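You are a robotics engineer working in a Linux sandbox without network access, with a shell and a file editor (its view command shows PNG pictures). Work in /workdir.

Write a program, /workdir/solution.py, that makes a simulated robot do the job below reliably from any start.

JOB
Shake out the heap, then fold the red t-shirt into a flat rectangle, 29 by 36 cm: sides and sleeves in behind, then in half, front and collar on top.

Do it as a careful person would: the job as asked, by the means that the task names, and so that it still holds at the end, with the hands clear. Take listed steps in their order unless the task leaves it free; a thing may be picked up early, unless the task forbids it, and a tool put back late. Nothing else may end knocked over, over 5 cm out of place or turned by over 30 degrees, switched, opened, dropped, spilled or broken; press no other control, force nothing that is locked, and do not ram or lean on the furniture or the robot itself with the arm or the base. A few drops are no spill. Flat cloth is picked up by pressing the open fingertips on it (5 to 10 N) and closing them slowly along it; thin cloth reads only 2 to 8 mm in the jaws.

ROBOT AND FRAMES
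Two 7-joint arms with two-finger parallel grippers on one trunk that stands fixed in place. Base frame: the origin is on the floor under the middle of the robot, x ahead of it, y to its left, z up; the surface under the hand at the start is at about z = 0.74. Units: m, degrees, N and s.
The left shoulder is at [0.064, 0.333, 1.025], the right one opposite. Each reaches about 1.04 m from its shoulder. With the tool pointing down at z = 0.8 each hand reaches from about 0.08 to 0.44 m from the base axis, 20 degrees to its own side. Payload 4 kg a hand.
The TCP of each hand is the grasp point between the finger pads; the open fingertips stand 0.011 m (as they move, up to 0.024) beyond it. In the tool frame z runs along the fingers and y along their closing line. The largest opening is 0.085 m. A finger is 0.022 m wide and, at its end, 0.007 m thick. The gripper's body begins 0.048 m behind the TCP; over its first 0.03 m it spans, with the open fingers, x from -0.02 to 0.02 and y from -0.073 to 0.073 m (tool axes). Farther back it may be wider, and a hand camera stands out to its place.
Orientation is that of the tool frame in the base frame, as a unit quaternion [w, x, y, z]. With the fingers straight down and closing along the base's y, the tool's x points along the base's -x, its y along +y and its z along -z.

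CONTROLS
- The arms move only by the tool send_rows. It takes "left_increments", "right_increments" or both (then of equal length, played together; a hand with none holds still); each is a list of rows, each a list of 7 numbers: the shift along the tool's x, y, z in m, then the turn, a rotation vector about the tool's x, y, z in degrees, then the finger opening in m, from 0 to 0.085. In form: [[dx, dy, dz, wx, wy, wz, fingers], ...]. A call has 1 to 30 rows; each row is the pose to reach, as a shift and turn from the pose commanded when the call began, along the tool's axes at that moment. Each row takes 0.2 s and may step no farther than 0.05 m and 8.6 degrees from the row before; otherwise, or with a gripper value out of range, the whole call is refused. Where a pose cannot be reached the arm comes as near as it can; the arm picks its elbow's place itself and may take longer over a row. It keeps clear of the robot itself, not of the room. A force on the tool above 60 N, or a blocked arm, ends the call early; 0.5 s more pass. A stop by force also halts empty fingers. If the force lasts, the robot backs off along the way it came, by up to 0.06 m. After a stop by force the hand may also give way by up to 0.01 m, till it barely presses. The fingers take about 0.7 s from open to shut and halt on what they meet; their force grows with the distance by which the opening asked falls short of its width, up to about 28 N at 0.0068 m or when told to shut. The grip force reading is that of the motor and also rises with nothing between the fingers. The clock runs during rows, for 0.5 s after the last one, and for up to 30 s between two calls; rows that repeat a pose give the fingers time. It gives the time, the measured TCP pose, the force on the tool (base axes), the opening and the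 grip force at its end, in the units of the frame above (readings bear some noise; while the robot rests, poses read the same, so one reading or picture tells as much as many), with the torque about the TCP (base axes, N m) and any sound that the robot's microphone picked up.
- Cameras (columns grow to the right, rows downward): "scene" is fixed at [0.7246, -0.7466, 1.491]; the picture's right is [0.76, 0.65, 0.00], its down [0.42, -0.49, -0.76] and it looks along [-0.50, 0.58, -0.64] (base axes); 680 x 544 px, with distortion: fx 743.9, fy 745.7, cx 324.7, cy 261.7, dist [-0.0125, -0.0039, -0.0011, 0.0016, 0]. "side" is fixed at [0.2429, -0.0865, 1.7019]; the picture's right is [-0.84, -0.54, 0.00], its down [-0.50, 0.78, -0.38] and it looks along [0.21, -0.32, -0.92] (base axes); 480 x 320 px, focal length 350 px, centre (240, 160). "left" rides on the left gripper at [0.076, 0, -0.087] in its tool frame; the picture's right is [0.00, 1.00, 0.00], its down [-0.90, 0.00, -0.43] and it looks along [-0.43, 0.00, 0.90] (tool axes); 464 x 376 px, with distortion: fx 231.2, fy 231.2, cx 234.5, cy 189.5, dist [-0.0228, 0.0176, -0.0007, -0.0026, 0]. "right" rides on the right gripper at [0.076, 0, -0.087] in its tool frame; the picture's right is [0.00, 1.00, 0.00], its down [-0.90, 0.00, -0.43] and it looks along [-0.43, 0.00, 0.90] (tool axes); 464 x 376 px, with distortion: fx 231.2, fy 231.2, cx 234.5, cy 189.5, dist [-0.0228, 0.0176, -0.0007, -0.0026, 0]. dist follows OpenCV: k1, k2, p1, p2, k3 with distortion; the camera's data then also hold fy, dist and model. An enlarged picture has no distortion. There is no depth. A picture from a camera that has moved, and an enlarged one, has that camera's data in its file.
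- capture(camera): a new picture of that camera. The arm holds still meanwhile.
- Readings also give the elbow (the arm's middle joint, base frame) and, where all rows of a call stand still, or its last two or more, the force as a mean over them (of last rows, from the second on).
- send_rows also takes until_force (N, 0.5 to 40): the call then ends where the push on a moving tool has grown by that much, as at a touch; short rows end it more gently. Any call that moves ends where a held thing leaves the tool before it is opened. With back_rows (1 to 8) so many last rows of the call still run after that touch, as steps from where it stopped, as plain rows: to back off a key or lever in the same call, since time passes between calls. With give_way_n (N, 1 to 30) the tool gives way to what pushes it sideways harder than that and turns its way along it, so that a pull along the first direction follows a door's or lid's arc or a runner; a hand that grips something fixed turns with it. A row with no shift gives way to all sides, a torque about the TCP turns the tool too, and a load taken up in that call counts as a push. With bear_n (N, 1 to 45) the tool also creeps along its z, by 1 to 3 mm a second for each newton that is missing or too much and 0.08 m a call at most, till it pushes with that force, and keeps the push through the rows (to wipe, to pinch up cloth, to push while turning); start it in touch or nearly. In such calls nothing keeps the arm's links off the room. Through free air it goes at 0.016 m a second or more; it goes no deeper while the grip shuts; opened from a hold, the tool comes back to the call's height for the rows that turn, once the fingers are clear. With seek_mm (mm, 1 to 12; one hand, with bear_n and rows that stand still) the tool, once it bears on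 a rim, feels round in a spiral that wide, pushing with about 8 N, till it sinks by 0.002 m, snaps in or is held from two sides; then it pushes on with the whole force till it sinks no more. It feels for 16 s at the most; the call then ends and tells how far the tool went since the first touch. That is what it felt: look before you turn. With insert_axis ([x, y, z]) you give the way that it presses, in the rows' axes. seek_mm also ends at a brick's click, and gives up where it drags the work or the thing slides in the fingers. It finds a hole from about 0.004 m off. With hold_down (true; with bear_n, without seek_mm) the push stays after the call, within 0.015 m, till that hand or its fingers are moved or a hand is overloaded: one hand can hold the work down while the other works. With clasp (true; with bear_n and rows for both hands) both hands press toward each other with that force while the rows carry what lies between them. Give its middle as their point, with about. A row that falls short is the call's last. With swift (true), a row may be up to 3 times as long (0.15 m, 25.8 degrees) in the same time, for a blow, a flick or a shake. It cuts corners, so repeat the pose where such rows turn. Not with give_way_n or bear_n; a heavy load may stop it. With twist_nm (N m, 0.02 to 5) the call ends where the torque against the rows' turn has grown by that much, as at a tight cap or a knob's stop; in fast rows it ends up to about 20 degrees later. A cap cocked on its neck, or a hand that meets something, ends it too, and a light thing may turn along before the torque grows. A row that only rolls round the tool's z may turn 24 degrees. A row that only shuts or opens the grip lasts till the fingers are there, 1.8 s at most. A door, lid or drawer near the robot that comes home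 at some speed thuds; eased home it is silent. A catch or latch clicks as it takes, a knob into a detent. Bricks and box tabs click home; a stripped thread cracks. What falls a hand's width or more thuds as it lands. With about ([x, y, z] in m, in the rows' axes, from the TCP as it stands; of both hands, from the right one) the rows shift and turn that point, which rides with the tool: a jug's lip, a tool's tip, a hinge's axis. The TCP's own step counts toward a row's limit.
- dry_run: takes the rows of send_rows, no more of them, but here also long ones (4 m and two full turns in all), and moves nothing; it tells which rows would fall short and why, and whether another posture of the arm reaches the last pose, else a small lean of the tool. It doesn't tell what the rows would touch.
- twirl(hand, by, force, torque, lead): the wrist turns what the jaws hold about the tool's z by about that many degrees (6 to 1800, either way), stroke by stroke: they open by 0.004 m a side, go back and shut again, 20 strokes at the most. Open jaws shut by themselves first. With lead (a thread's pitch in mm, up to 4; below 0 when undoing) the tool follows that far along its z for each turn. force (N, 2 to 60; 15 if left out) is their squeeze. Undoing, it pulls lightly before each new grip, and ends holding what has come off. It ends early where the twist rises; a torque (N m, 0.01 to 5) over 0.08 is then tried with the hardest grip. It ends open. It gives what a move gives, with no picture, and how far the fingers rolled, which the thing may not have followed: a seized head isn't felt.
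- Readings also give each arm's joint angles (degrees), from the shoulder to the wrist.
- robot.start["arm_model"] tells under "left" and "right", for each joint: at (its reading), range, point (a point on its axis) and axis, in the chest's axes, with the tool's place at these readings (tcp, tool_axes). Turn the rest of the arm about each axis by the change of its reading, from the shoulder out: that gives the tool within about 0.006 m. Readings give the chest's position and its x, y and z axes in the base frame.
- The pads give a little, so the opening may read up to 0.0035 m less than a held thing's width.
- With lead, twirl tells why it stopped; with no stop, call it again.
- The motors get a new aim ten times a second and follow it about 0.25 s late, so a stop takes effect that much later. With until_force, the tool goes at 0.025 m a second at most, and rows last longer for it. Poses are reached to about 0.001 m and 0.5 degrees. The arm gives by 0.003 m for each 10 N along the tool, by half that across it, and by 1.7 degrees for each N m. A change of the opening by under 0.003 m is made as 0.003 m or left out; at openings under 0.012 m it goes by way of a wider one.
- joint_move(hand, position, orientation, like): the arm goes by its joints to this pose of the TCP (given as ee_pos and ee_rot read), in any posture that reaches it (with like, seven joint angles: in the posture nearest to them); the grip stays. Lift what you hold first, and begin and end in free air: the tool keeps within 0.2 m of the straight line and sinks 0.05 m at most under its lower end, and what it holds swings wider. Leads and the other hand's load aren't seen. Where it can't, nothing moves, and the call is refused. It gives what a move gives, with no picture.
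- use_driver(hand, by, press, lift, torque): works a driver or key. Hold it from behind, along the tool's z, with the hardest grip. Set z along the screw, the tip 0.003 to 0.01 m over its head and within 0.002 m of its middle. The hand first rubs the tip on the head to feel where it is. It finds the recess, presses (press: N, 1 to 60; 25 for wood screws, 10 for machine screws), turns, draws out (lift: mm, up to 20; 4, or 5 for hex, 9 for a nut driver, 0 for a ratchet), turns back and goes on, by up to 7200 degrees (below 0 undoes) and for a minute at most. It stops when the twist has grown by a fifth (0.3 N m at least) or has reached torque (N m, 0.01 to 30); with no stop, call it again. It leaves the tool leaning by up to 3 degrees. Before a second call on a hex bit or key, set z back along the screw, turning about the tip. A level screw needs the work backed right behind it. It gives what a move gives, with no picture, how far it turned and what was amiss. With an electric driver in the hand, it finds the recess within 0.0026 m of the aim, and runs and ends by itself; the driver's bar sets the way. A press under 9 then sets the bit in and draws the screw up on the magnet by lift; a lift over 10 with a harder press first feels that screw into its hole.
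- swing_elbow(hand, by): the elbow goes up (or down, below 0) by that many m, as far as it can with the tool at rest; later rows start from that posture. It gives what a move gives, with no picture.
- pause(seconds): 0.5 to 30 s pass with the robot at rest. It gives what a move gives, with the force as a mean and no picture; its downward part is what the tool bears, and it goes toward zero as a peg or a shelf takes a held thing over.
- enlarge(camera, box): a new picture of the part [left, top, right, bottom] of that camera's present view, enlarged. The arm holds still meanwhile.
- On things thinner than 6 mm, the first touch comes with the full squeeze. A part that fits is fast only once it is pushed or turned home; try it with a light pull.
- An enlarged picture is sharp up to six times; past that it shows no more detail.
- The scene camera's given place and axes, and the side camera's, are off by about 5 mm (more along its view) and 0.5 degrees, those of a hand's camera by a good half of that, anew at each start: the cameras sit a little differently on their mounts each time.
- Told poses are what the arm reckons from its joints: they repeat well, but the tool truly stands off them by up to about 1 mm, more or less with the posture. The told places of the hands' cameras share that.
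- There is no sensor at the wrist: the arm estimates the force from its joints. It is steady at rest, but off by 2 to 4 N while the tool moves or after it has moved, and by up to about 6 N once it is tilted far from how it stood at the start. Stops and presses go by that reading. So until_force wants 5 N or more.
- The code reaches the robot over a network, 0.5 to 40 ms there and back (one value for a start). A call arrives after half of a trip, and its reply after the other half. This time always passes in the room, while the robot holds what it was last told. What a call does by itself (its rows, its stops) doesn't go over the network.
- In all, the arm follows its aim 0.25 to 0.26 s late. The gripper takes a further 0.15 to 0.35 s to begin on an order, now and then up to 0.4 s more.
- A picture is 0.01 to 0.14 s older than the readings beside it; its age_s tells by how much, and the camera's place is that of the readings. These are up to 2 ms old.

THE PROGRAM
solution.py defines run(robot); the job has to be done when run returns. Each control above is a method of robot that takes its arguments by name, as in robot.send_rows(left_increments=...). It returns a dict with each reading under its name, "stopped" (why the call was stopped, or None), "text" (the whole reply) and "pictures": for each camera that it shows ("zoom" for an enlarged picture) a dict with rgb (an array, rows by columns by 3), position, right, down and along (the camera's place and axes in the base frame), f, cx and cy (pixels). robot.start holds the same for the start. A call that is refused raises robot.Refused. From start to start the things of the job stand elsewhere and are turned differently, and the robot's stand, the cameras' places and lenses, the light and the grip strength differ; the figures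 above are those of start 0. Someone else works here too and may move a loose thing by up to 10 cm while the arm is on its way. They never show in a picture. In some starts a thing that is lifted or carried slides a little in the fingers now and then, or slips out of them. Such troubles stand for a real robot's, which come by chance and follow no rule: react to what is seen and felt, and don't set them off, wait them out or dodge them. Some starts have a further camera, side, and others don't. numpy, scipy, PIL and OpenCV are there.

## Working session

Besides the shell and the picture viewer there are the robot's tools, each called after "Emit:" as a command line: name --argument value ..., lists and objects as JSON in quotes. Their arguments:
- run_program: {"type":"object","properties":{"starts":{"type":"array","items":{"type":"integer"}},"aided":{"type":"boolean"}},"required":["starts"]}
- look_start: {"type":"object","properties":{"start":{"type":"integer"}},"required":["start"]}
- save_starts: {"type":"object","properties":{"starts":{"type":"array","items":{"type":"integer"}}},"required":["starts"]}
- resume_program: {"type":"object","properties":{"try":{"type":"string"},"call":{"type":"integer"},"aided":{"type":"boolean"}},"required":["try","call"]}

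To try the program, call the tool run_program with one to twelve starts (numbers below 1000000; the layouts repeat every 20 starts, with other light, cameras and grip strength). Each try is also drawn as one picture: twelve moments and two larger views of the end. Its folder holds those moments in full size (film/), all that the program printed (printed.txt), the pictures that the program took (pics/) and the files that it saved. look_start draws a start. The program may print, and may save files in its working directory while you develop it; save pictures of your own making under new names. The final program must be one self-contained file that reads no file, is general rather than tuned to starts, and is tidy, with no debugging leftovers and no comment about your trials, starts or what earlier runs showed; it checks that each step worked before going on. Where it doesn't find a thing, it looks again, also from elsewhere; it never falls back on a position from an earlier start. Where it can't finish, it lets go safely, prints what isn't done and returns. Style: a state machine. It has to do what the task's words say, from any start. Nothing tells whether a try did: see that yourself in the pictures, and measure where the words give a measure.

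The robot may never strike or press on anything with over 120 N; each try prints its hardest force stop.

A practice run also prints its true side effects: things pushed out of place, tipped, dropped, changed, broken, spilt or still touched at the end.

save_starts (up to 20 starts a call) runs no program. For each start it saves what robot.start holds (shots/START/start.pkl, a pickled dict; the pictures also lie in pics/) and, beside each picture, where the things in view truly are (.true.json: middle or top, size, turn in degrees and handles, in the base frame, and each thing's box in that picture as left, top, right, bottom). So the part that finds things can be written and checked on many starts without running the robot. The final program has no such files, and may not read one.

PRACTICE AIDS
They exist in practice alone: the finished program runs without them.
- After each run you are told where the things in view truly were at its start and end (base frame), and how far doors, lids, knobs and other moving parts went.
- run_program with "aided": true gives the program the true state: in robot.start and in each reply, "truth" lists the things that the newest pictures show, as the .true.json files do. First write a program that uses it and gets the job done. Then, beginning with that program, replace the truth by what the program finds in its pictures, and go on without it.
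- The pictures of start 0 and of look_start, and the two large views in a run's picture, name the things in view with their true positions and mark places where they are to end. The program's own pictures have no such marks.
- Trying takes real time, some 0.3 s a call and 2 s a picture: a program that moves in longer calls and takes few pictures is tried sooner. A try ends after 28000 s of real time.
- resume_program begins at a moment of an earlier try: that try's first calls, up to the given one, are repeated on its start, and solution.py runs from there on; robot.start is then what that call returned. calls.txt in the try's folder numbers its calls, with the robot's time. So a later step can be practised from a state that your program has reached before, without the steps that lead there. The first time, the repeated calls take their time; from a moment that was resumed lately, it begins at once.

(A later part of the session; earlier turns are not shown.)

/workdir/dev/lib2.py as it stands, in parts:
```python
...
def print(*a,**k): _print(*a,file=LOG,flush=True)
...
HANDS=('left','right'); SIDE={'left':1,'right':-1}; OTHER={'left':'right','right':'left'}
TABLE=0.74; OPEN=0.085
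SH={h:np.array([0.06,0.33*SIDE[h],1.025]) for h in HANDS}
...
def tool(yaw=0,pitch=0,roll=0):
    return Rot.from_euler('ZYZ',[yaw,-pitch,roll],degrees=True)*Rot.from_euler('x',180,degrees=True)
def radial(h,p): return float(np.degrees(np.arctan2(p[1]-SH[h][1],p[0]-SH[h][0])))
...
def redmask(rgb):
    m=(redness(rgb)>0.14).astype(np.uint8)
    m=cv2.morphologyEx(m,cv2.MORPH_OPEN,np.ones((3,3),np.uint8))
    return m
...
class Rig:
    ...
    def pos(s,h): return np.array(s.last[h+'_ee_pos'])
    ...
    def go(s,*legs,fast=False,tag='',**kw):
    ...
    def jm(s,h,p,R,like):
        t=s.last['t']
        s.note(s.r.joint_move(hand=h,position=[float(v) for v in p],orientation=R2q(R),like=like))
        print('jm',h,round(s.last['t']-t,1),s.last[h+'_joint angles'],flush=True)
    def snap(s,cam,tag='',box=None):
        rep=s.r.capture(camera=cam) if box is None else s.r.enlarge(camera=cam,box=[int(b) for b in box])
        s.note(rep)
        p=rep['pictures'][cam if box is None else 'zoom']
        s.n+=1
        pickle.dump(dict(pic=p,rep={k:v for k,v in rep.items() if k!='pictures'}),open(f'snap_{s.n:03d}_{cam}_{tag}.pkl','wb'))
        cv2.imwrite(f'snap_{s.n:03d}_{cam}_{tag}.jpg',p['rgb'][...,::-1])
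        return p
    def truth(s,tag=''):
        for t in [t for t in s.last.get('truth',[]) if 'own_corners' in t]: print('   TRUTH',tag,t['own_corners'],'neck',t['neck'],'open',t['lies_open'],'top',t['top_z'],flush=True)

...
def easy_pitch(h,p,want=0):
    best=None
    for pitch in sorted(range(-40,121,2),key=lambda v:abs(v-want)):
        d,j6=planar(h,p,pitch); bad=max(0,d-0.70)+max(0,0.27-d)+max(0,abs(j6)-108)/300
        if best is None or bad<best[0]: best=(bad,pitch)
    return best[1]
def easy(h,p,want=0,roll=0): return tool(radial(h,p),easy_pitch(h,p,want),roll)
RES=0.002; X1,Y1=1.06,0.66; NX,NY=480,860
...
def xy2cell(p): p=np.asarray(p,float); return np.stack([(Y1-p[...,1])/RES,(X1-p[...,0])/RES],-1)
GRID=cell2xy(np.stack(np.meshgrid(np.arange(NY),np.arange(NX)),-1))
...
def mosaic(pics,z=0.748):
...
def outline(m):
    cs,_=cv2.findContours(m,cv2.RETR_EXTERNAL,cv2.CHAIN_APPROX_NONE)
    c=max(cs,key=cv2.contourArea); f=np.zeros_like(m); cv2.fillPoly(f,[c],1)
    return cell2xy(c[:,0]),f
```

View /workdir/view/a.jpg

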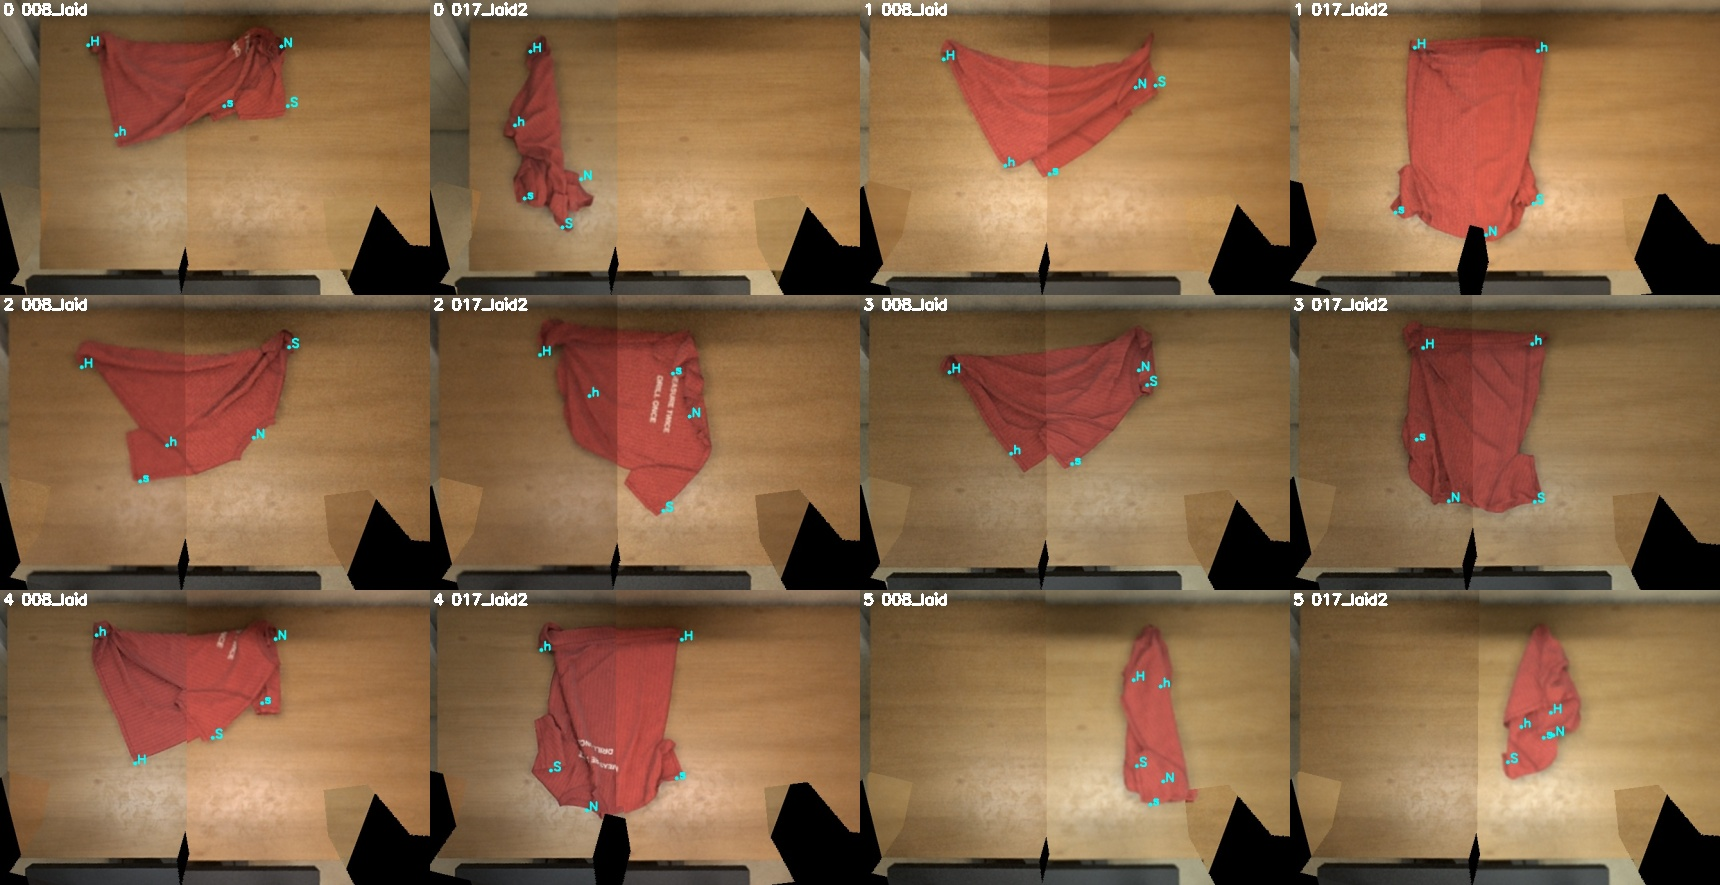

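```bash
cd /workdir; cat runs/005_start1/calls.txt | tail -30; cat runs/005_start1/printed.txt | tail; cat dev/kin.py; python3 - <<'E'
import pickle
d=pickle.load(open('shots/1/start.pkl','rb'))
print(d.keys()); print(d['text'][:1500])
E
```

```text
30 96.8 s send_rows
31 101.3 s send_rows
32 101.3 s capture
33 107.2 s send_rows
34 109.3 s send_rows
35 112.1 s send_rows
36 112.1 s capture
37 112.1 s capture
38 112.2 s enlarge
39 112.2 s enlarge
40 112.2 s enlarge
41 112.3 s enlarge
42 112.3 s enlarge
43 112.3 s enlarge
44 117.2 s send_rows
45 126.1 s send_rows
46 130.5 s send_rows
47 134.2 s send_rows
48 134.2 s capture
49 141.9 s send_rows
50 146.2 s send_rows
51 149.9 s send_rows
52 149.9 s capture
53 150.0 s capture
54 150.1 s enlarge
55 150.1 s enlarge
56 150.1 s enlarge
57 150.1 s enlarge
58 150.1 s enlarge
59 150.2 s enlarge
import numpy as np, pickle
from scipy.spatial.transform import Rotation as Rot
S=pickle.load(open('/workdir/shots/0/start.pkl','rb'))
def rodr(a,t):
    K=np.array([[0,-a[2],a[1]],[a[2],0,-a[0]],[-a[1],a[0],0]]); return np.eye(3)+np.sin(t)*K+(1-np.cos(t))*K@K
class Arm:
    def __init__(s,h,start=S):
        m=start['arm_model'][h]; s.at=np.radians(m['at']); s.rng=np.radians(m['range']); s.pt=np.array(m['point'])+start['chest position']
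        s.ax=np.array(m['axis']); s.ax/=np.linalg.norm(s.ax,axis=1)[:,None]; s.tcp=np.array(m['tcp'])+start['chest position']; s.R=np.array(m['tool_axes']).T
    def fk(s,q):
        R=np.eye(3); t=np.zeros(3); P=[];A=[]
        for i in range(7):
            P.append(R@s.pt[i]+t); A.append(R@s.ax[i])
            Ri=rodr(s.ax[i],q[i]-s.at[i]); t=R@(s.pt[i]-Ri@s.pt[i])+t; R=R@Ri
        return R@s.tcp+t,R@s.R,np.array(P),np.array(A)
    def ik(s,p,R,q0,it=60,null=0.0):
        q=np.array(q0,float)
        for k in range(it):
            P,Rc,pts,A=s.fk(q)
            e=np.r_[p-P,0.3*Rot.from_matrix(R@Rc.T).as_rotvec()]
            if np.linalg.norm(e)<2e-4 and (null==0 or k>20): break
            J=np.vstack([np.cross(A,P-pts).T,0.3*A.T])
            Ji=J.T@np.linalg.inv(J@J.T+1e-4*np.eye(6))
            dq=Ji@e
            if null: 
                g=-np.array([0,0,q[2],0,0,0,0]); dq+=null*(np.eye(7)-Ji@J)@g
            m=np.abs(dq).max()
            if m>0.3: dq*=0.3/m
            q=np.clip(q+dq,s.rng[:,0],s.rng[:,1])
        return q,np.linalg.norm(e[:3]),np.degrees(np.linalg.norm(e[3:])/0.3)
if __name__=='__main__':
    np.set_printoptions(precision=3,suppress=True)
    for h in('left','right'):
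        a=Arm(h); p,R,P,A=a.fk(np.zeros(7)); print(h,p,R,P,A,sep='\n')
        for q in ([0,20,0,70,0,90,0],[30,20,0,70,0,0,0]):
            p,R,P,A=a.fk(np.radians(q)); print(q,p,R.T)
    a=Arm('right'); print(a.fk(np.radians([129.9, 20.0, 152.5, 58.3, -59.5, 69.9, -151.0]))[0],[0.4488, -0.0991, 1.6007])
dict_keys(['stopped', 'text', 't', 'left_ee_pos', 'left_ee_rot', 'left_force', 'left_ft_torque', 'left_opening', 'left_gripper_force', 'left_joint angles', 'left_elbow', 'right_ee_pos', 'right_ee_rot', 'right_force', 'right_ft_torque', 'right_opening', 'right_gripper_force', 'right_joint angles', 'right_elbow', 'chest position', 'chest axes', 'pictures', 'arm_model'])
t: 0.0
left_ee_pos: [0.5375, 0.0771, 1.0456]
left_ee_rot: [0.001, 0.001, 1.0, -0.001]
left_force: [0.0, 0.0, 0.0]
left_ft_torque: [0.0, 0.0, 0.0]
left_opening: 0.0853
left_gripper_force: 0.2
left_joint angles: [14.8, 35.0, -26.3, 61.2, 14.8, 86.7, 142.4]
left_elbow: [0.2931, 0.275, 1.3709]
right_ee_pos: [0.4368, -0.4766, 1.1096]
right_ee_rot: [0.0, 0.0, 1.0, 0.0]
right_force: [0.0, 0.0, 0.0]
right_ft_torque: [0.0, 0.0, 0.0]
right_opening: 0.0853
right_gripper_force: 0.1
right_joint angles: [20.3, 16.6, 57.8, 82.1, -14.0, 88.9, -143.4]
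right_elbow: [0.181, -0.2942, 1.4261]
chest position: [0.0, -0.0001, 1.0248]
chest axes: [[1.0, 0.0, 0.0], [0.0, 1.0, 0.0], [0.0, 0.0, 1.0]]
```

```bash
cd /workdir; cat > dev/e5.py <<'E'
START=int(os.getcwd().split('start')[-1].split('_')[0]) if 'start' in os.getcwd() else 0
YC=-0.02
def lookpose(h):
    p=np.array([0.36,YC+0.16*SIDE[h],1.38]); return [p,tool(-SIDE[h]*8,30),OPEN]
def save_top(R,im,tag,marks=()):
    im=im[...,::-1].copy()
    for t in R.last.get('truth',[]):
        if 'own_corners' in t:
            for n,c in zip('HhSsN',t['own_corners']+[t['neck']]):
                u,v=xy2cell(c[:2]).astype(int); cv2.circle(im,(u,v),3,(255,255,0),-1); cv2.putText(im,n,(u+4,v),0,0.6,(255,255,0),2)
    for m in marks:
        u,v=xy2cell(m[:2]).astype(int); cv2.drawMarker(im,(u,v),(0,255,0),0,14,2)
    cv2.imwrite(f'top_{R.n:03d}_{tag}.jpg',im)
def top(R,hs,tag):
    im,seen=mosaic([R.snap(h,tag) for h in hs]); R.truth(tag)
    c,f=outline(redmask(im)); print('area',f.sum()*RES*RES)
    return im,c,f
def look(R,tag,zoom=False):
    R.go({h:[R.pos(h)+[-0.03*(R.pos(h)[0]>0.6),0,0.1*(R.pos(h)[2]<0.9)]] for h in HANDS},{h:lookpose(h) for h in HANDS},fast=True,tag='look')
    for h in HANDS:
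        q=R.last[h+'_joint angles']
        if max(abs(q[0]),abs(q[2]),abs(q[4]))>100: R.jm(h,*lookpose(h)[:2],[0,-10,0,60,0,100,0])
    r=top(R,HANDS,tag)
    if zoom:
        for h in HANDS:
            x=120+SIDE[h]*-10
            for b in ([x,20,x+232,208],[x,110,x+232,298]): R.snap(h,'zoom',b)
    return r
def grip_rot(h,p,close):
    yaw=radial(h,p); pitch=easy_pitch(h,[p[0],p[1],0.76])
    d=(close-90-yaw+90)%180-90
    if pitch==0: return tool(yaw+d,0)
    return tool(yaw+np.clip(d,-25,25),pitch*1.1)
def pinch(R,jobs,o=0.045):
    rot={h:grip_rot(h,p,c) for h,(p,c) in jobs.items()}
    tip={h:np.array([p[0],p[1],TABLE+0.006])-rot[h].apply([0,0,0.0215]) for h,(p,c) in jobs.items()}
    R.go({h:[tip[h]+[0,0,0.11],rot[h],o] for h in jobs},{**{h:[tip[h]+[0,0,0.003]] for h in jobs},'rows':3},fast=True,tag='down')
    if START%2: R.go({**{h:[] for h in jobs},'rows':3},{h:[None,None,0.0] for h in jobs},bear_n=7,tag='pinchA')
    else:
        legs=[{h:[R.pos(h)+rot[h].apply([0.0003*(i+1),0,0]),None,g] for h in jobs} for i,g in enumerate([o*0.85,o*0.7,o*0.55,o*0.4,0,0,0])]
        R.go({**{h:[] for h in jobs},'rows':3},*legs,bear_n=7,tag='pinchB')
    if any(R.last[h+'_opening']>0.014 for h in jobs): R.go({h:[None,None,0.0] for h in jobs},tag='reshut')
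    return all(R.last[h+'_opening']>0.001 for h in jobs)
def holds(R,hs): return all(R.last[h+'_opening']>0.0008 for h in hs)
def shake(R,hs,n=3):
    a={h:[R.pos(h),R.rot(h)] for h in hs}; b={}
    for h in hs:
        p,Q=a[h]; z=Q.apply([0,0,1]); ax=np.cross(z,[0,0,-1.]); dR=Rot.from_rotvec(ax/np.linalg.norm(ax)*np.radians(20))
        b[h]=[p+0.31*(dR.apply(z)-z),dR*Q]
    R.go(*[{**b,'step':0.15,'turn':25},{**a,'step':0.15,'turn':25}]*n,fast=True,tag='shake')
def inward(f,tip,r=0.05):
    P=GRID[f>0]; u=P[np.linalg.norm(P-tip,axis=1)<r].mean(0)-tip; return u/np.linalg.norm(u)
def job(f,tip,d=0.02):
    u=inward(f,tip); return tip+d*u,np.degrees(np.arctan2(u[1],u[0]))+90
def rope(R,h):
    g=OTHER[h]; s=SIDE[h]; y0,y1=(-0.40,0.43) if s>0 else (0.28,-0.60)
    p0=R.pos(h); a=np.array([0.47,0.5*p0[1]-0.05*s,1.2]); b=np.array([0.45,-0.16*s,1.64])
    away=np.array([0.25,-0.68*s,1.2])
    R.go({h:[a,easy(h,a,20)],g:[away,easy(g,away,20),OPEN]},{h:[b,easy(h,b,90)]},fast=True,tag='hang')
    shake(R,[h]); R.truth('hang')
    c0=np.array([0.45,y0,1.53]); c=np.array([0.45,y0+0.3*s,1.33]); d=np.array([0.45,y1,0.80])
    lk=np.array([0.36,y0+0.15*s,1.3])
    R.go({h:[c0,easy(h,c0,90)]},{h:[c,easy(h,c,55)]},{h:[d,easy(h,d)],g:[lk,tool(radial(g,lk)*0.5,30)]},fast=True,tag='rope')
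    if not holds(R,[h]): return None
    im,c,f=top(R,[g],'rope')
    dist=np.linalg.norm(c-R.pos(h)[:2],axis=1); tip=c[np.argmax(dist)]
    j=job(f,tip); print('L',dist.max())
    save_top(R,im,'rope',[j[0]])
    if not pinch(R,{g:j}): return None
    return np.linalg.norm(R.pos(h)-R.pos(g))
def lay(R,drop,x1,wmax=0.85):
    W=np.linalg.norm(R.pos('left')-R.pos('right'))-0.02
    def at(x,z,want,w):
        o={}
        for h in HANDS:
            p=np.array([x,YC+w/2*SIDE[h],z]); o[h]=[p,tool(0,easy_pitch(h,p,want))]
        return o
    zt=TABLE+drop+0.12
    R.go({h:[R.pos(h)+[0,0,0.06]] for h in HANDS},at(0.47,1.0,10,W),at(0.47,zt,70,W),fast=True,tag='lift2')
    if not holds(R,HANDS): return False
    R.go({h:[R.pos(h)+[0,SIDE[h]*max(0.02,wmax-W)/2,0]] for h in HANDS},until_force=6,tag='stretch')
    if not holds(R,HANDS): return False
    W=np.linalg.norm(R.pos('left')-R.pos('right'))-0.012; print('W',W)
    R.go(at(0.47,zt,70,W),fast=True)
    shake(R,HANDS); R.truth('hang2'); R.snap('scene','hang2')
    R.go(at(0.24,zt-0.06,55,W),at(0.24,TABLE+drop-0.02,55,W),at(0.24+(x1-0.24)*0.5,TABLE+drop*0.52,30,W),at(x1,0.785,0,W),fast=True,tag='lay')
    ok=holds(R,HANDS)
    R.go({h:[R.pos(h)+[0.005,0,0],None,0.04] for h in HANDS},{**{h:[R.pos(h)+[0.01,0,0.005]] for h in HANDS},'rows':3},tag='open')
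    return ok
def pair(R,ja,jb):
    def crosses(a,b):
        cr=lambda u,v:u[0]*v[1]-u[1]*v[0]
        A,B=SH['left'][:2],SH['right'][:2]
        return cr(a-A,B-A)*cr(a-A,b-A)<0 and cr(b-B,A-B)*cr(b-B,a-B)<0
    cost=lambda a,b:crosses(a,b)*1+np.sum((a-SH['left'][:2])**2)+np.sum((b-SH['right'][:2])**2)
    if cost(ja[0],jb[0])>cost(jb[0],ja[0]): ja,jb=jb,ja
    return pinch(R,{'left':ja,'right':jb})
def letgo(R): R.go({h:[None,None,0.05] for h in HANDS},tag='letgo')
def unfold(R):
    im,c,f=look(R,'heap'); mid=GRID[f>0].mean(0)
    a=RNG.uniform(0,2*np.pi); w=np.array([np.cos(a),np.sin(a)])
    j=job(f,c[np.argmax((c-mid)@w)],0.025); save_top(R,im,'heap',[j[0]])
    h='left'
    if not pinch(R,{h:j}): return False
    for k in range(3):
        L=rope(R,h); print('span',L)
        if L is None: return False
        if k==2 or (k==1 and L>0.66): break
        R.go({h:[R.pos(h)+[0,0,0.003],None,0.06]},{h:[R.pos(h)+[0,0,0.01]],'rows':3},{h:[R.pos(h)+[0,0,0.15]]},fast=True,tag='release')
        h=OTHER[h]
    return lay(R,0.5,0.76)
def run(robot):
    global RNG
    R=Rig(robot); RNG=np.random.default_rng(START)
    for h in HANDS: R.jm(h,[0.50,0.30*SIDE[h],1.2],tool(0,25),[0,10,0,55,0,90,0])
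    for k in range(2):
        if unfold(R): break
        letgo(R)
    ends=[R.pos(h)[:2] for h in HANDS]
    im,c,f=look(R,'laid',True)
    ends=[c[np.argmax(c@np.array([0.5,s*0.87]))] for s in (1,-1)]
    C=c[np.argmin(c[:,0])]; A=min(ends,key=lambda e:np.linalg.norm(e-C))
    ja,jb=job(f,A),job(f,C); save_top(R,im,'laid',[ja[0],jb[0]])
    if pair(R,ja,jb): lay(R,0.66,0.86,0.78)
    else: letgo(R)
    for k in range(2):
        im,c,f=look(R,'laid%d'%(k+2),True)
        t=[t for t in R.last['truth'] if 'own_corners' in t][0]
        H=np.array(t['own_corners'][:2])[:,:2]; N=np.array(t['neck'][:2]); ax=N-H.mean(0); ax/=np.linalg.norm(ax); lat=np.array([-ax[1],ax[0]])
        up=((f>0)&(redmask(im)==0)).sum()>60; print('face up',up,'axis',ax)
        near=lambda p:c[np.argmin(np.linalg.norm(c-p,axis=1))]
        if (ax[0]>0.7 and up) or (ax[0]<-0.7 and not up): js=[job(f,near(p)) for p in H]
        else: js=[job(f,near(N+ax*0.02+lat*s*0.18),0.015) for s in (1,-1)]
        save_top(R,im,'laid%d'%(k+2),[j[0] for j in js])
        if k==1: break
        if pair(R,*js): lay(R,0.68,0.88,0.52)
        else: letgo(R)
E
cat dev/lib2.py dev/e5.py > solution.py; python3 -c "import ast;ast.parse(open('solution.py').read())"
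```

```text
(no output)
```

Emit:
run_program --starts '[0,1,2,3,4,5]' --aided true

```text
start 0: the program ran to its end; ended at 157 s after 67 calls; force stops 0; side effects: none; picture: runs/006_start0/film.png
truly, at the start (base frame, m): red work t-shirt middle [0.445, -0.25, 0.782], its own corners (two of the hem, then the upper outer ends) [[0.333, -0.259, 0.743], [0.462, -0.227, 0.741], [0.352, -0.373, 0.741], [0.373, -0.188, 0.741]], the middle of its top edge [0.571, -0.281, 0.743], 13% lying open
truly, at the end (base frame, m): red work t-shirt middle [0.291, -0.053, 0.764], its own corners (two of the hem, then the upper outer ends) [[0.273, 0.094, 0.741], [0.195, -0.147, 0.736], [0.297, -0.128, 0.764], [0.353, 0.067, 0.741]], the middle of its top edge [0.381, -0.121, 0.763], 25% lying open

start 1: the program ran to its end; ended at 155 s after 73 calls; force stops 0; side effects: none; picture: runs/006_start1/film.png
truly, at the start (base frame, m): red work t-shirt middle [0.454, -0.166, 0.79], its own corners (two of the hem, then the upper outer ends) [[0.363, -0.125, 0.742], [0.395, -0.145, 0.742], [0.36, -0.254, 0.76], [0.372, -0.211, 0.743]], the middle of its top edge [0.511, -0.165, 0.829], 11% lying open
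truly, at the end (base frame, m): red work t-shirt middle [0.257, 0.006, 0.778], its own corners (two of the hem, then the upper outer ends) [[0.271, -0.128, 0.741], [0.265, 0.144, 0.741], [0.293, 0.089, 0.806], [0.247, -0.101, 0.822]], the middle of its top edge [0.212, -0.01, 0.782], 16% lying open

start 2: the program ran to its end; ended at 160 s after 67 calls; force stops 0; side effects: none; picture: runs/006_start2/film.png
truly, at the start (base frame, m): red work t-shirt middle [0.445, -0.15, 0.782], its own corners (two of the hem, then the upper outer ends) [[0.333, -0.159, 0.743], [0.462, -0.127, 0.741], [0.352, -0.274, 0.741], [0.373, -0.088, 0.741]], the middle of its top edge [0.57, -0.181, 0.743], 13% lying open
truly, at the end (base frame, m): red work t-shirt middle [0.658, 0.012, 0.749], its own corners (two of the hem, then the upper outer ends) [[0.325, -0.173, 0.742], [0.357, 0.24, 0.744], [0.752, 0.132, 0.757], [0.716, -0.093, 0.747]], the middle of its top edge [0.878, 0.059, 0.763], 67% lying open

start 3: the program ran to its end; ended at 158 s after 73 calls; force stops 0; side effects: work shirt is still touched; picture: runs/006_start3/film.png
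truly, at the start (base frame, m): red work t-shirt middle [0.454, -0.166, 0.79], its own corners (two of the hem, then the upper outer ends) [[0.363, -0.124, 0.742], [0.395, -0.145, 0.742], [0.36, -0.253, 0.76], [0.372, -0.211, 0.743]], the middle of its top edge [0.511, -0.164, 0.829], 11% lying open
truly, at the end (base frame, m): red work t-shirt middle [0.245, 0.104, 0.772], its own corners (two of the hem, then the upper outer ends) [[0.222, -0.138, 0.742], [0.315, 0.113, 0.742], [0.286, 0.243, 0.777], [0.218, -0.028, 0.766]], the middle of its top edge [0.164, 0.207, 0.722], 17% lying open

start 4: the program ran to its end; ended at 150 s after 66 calls; force stops 0; side effects: work shirt is still touched; picture: runs/006_start4/film.png
truly, at the start (base frame, m): red work t-shirt middle [0.465, -0.19, 0.782], its own corners (two of the hem, then the upper outer ends) [[0.577, -0.181, 0.743], [0.448, -0.213, 0.741], [0.558, -0.066, 0.741], [0.537, -0.252, 0.741]], the middle of its top edge [0.34, -0.159, 0.743], 13% lying open
truly, at the end (base frame, m): red work t-shirt middle [0.269, 0.049, 0.776], its own corners (two of the hem, then the upper outer ends) [[0.284, -0.07, 0.748], [0.188, 0.115, 0.734], [0.242, 0.055, 0.779], [0.283, -0.155, 0.759]], the middle of its top edge [0.344, 0.06, 0.771], 17% lying open

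start 5: the program ran to its end; ended at 117 s after 60 calls; force stops 0; side effects: none; picture: runs/006_start5/film.png
truly, at the start (base frame, m): red work t-shirt middle [0.456, -0.174, 0.79], its own corners (two of the hem, then the upper outer ends) [[0.547, -0.215, 0.742], [0.515, -0.195, 0.742], [0.55, -0.086, 0.76], [0.538, -0.129, 0.743]], the middle of its top edge [0.399, -0.175, 0.829], 12% lying open
truly, at the end (base frame, m): red work t-shirt middle [0.647, -0.059, 0.747], its own corners (two of the hem, then the upper outer ends) [[0.908, 0.243, 0.767], [0.587, 0.123, 0.741], [0.271, -0.143, 0.742], [0.861, -0.271, 0.76]], the middle of its top edge [0.594, -0.33, 0.742], 78% lying open
```

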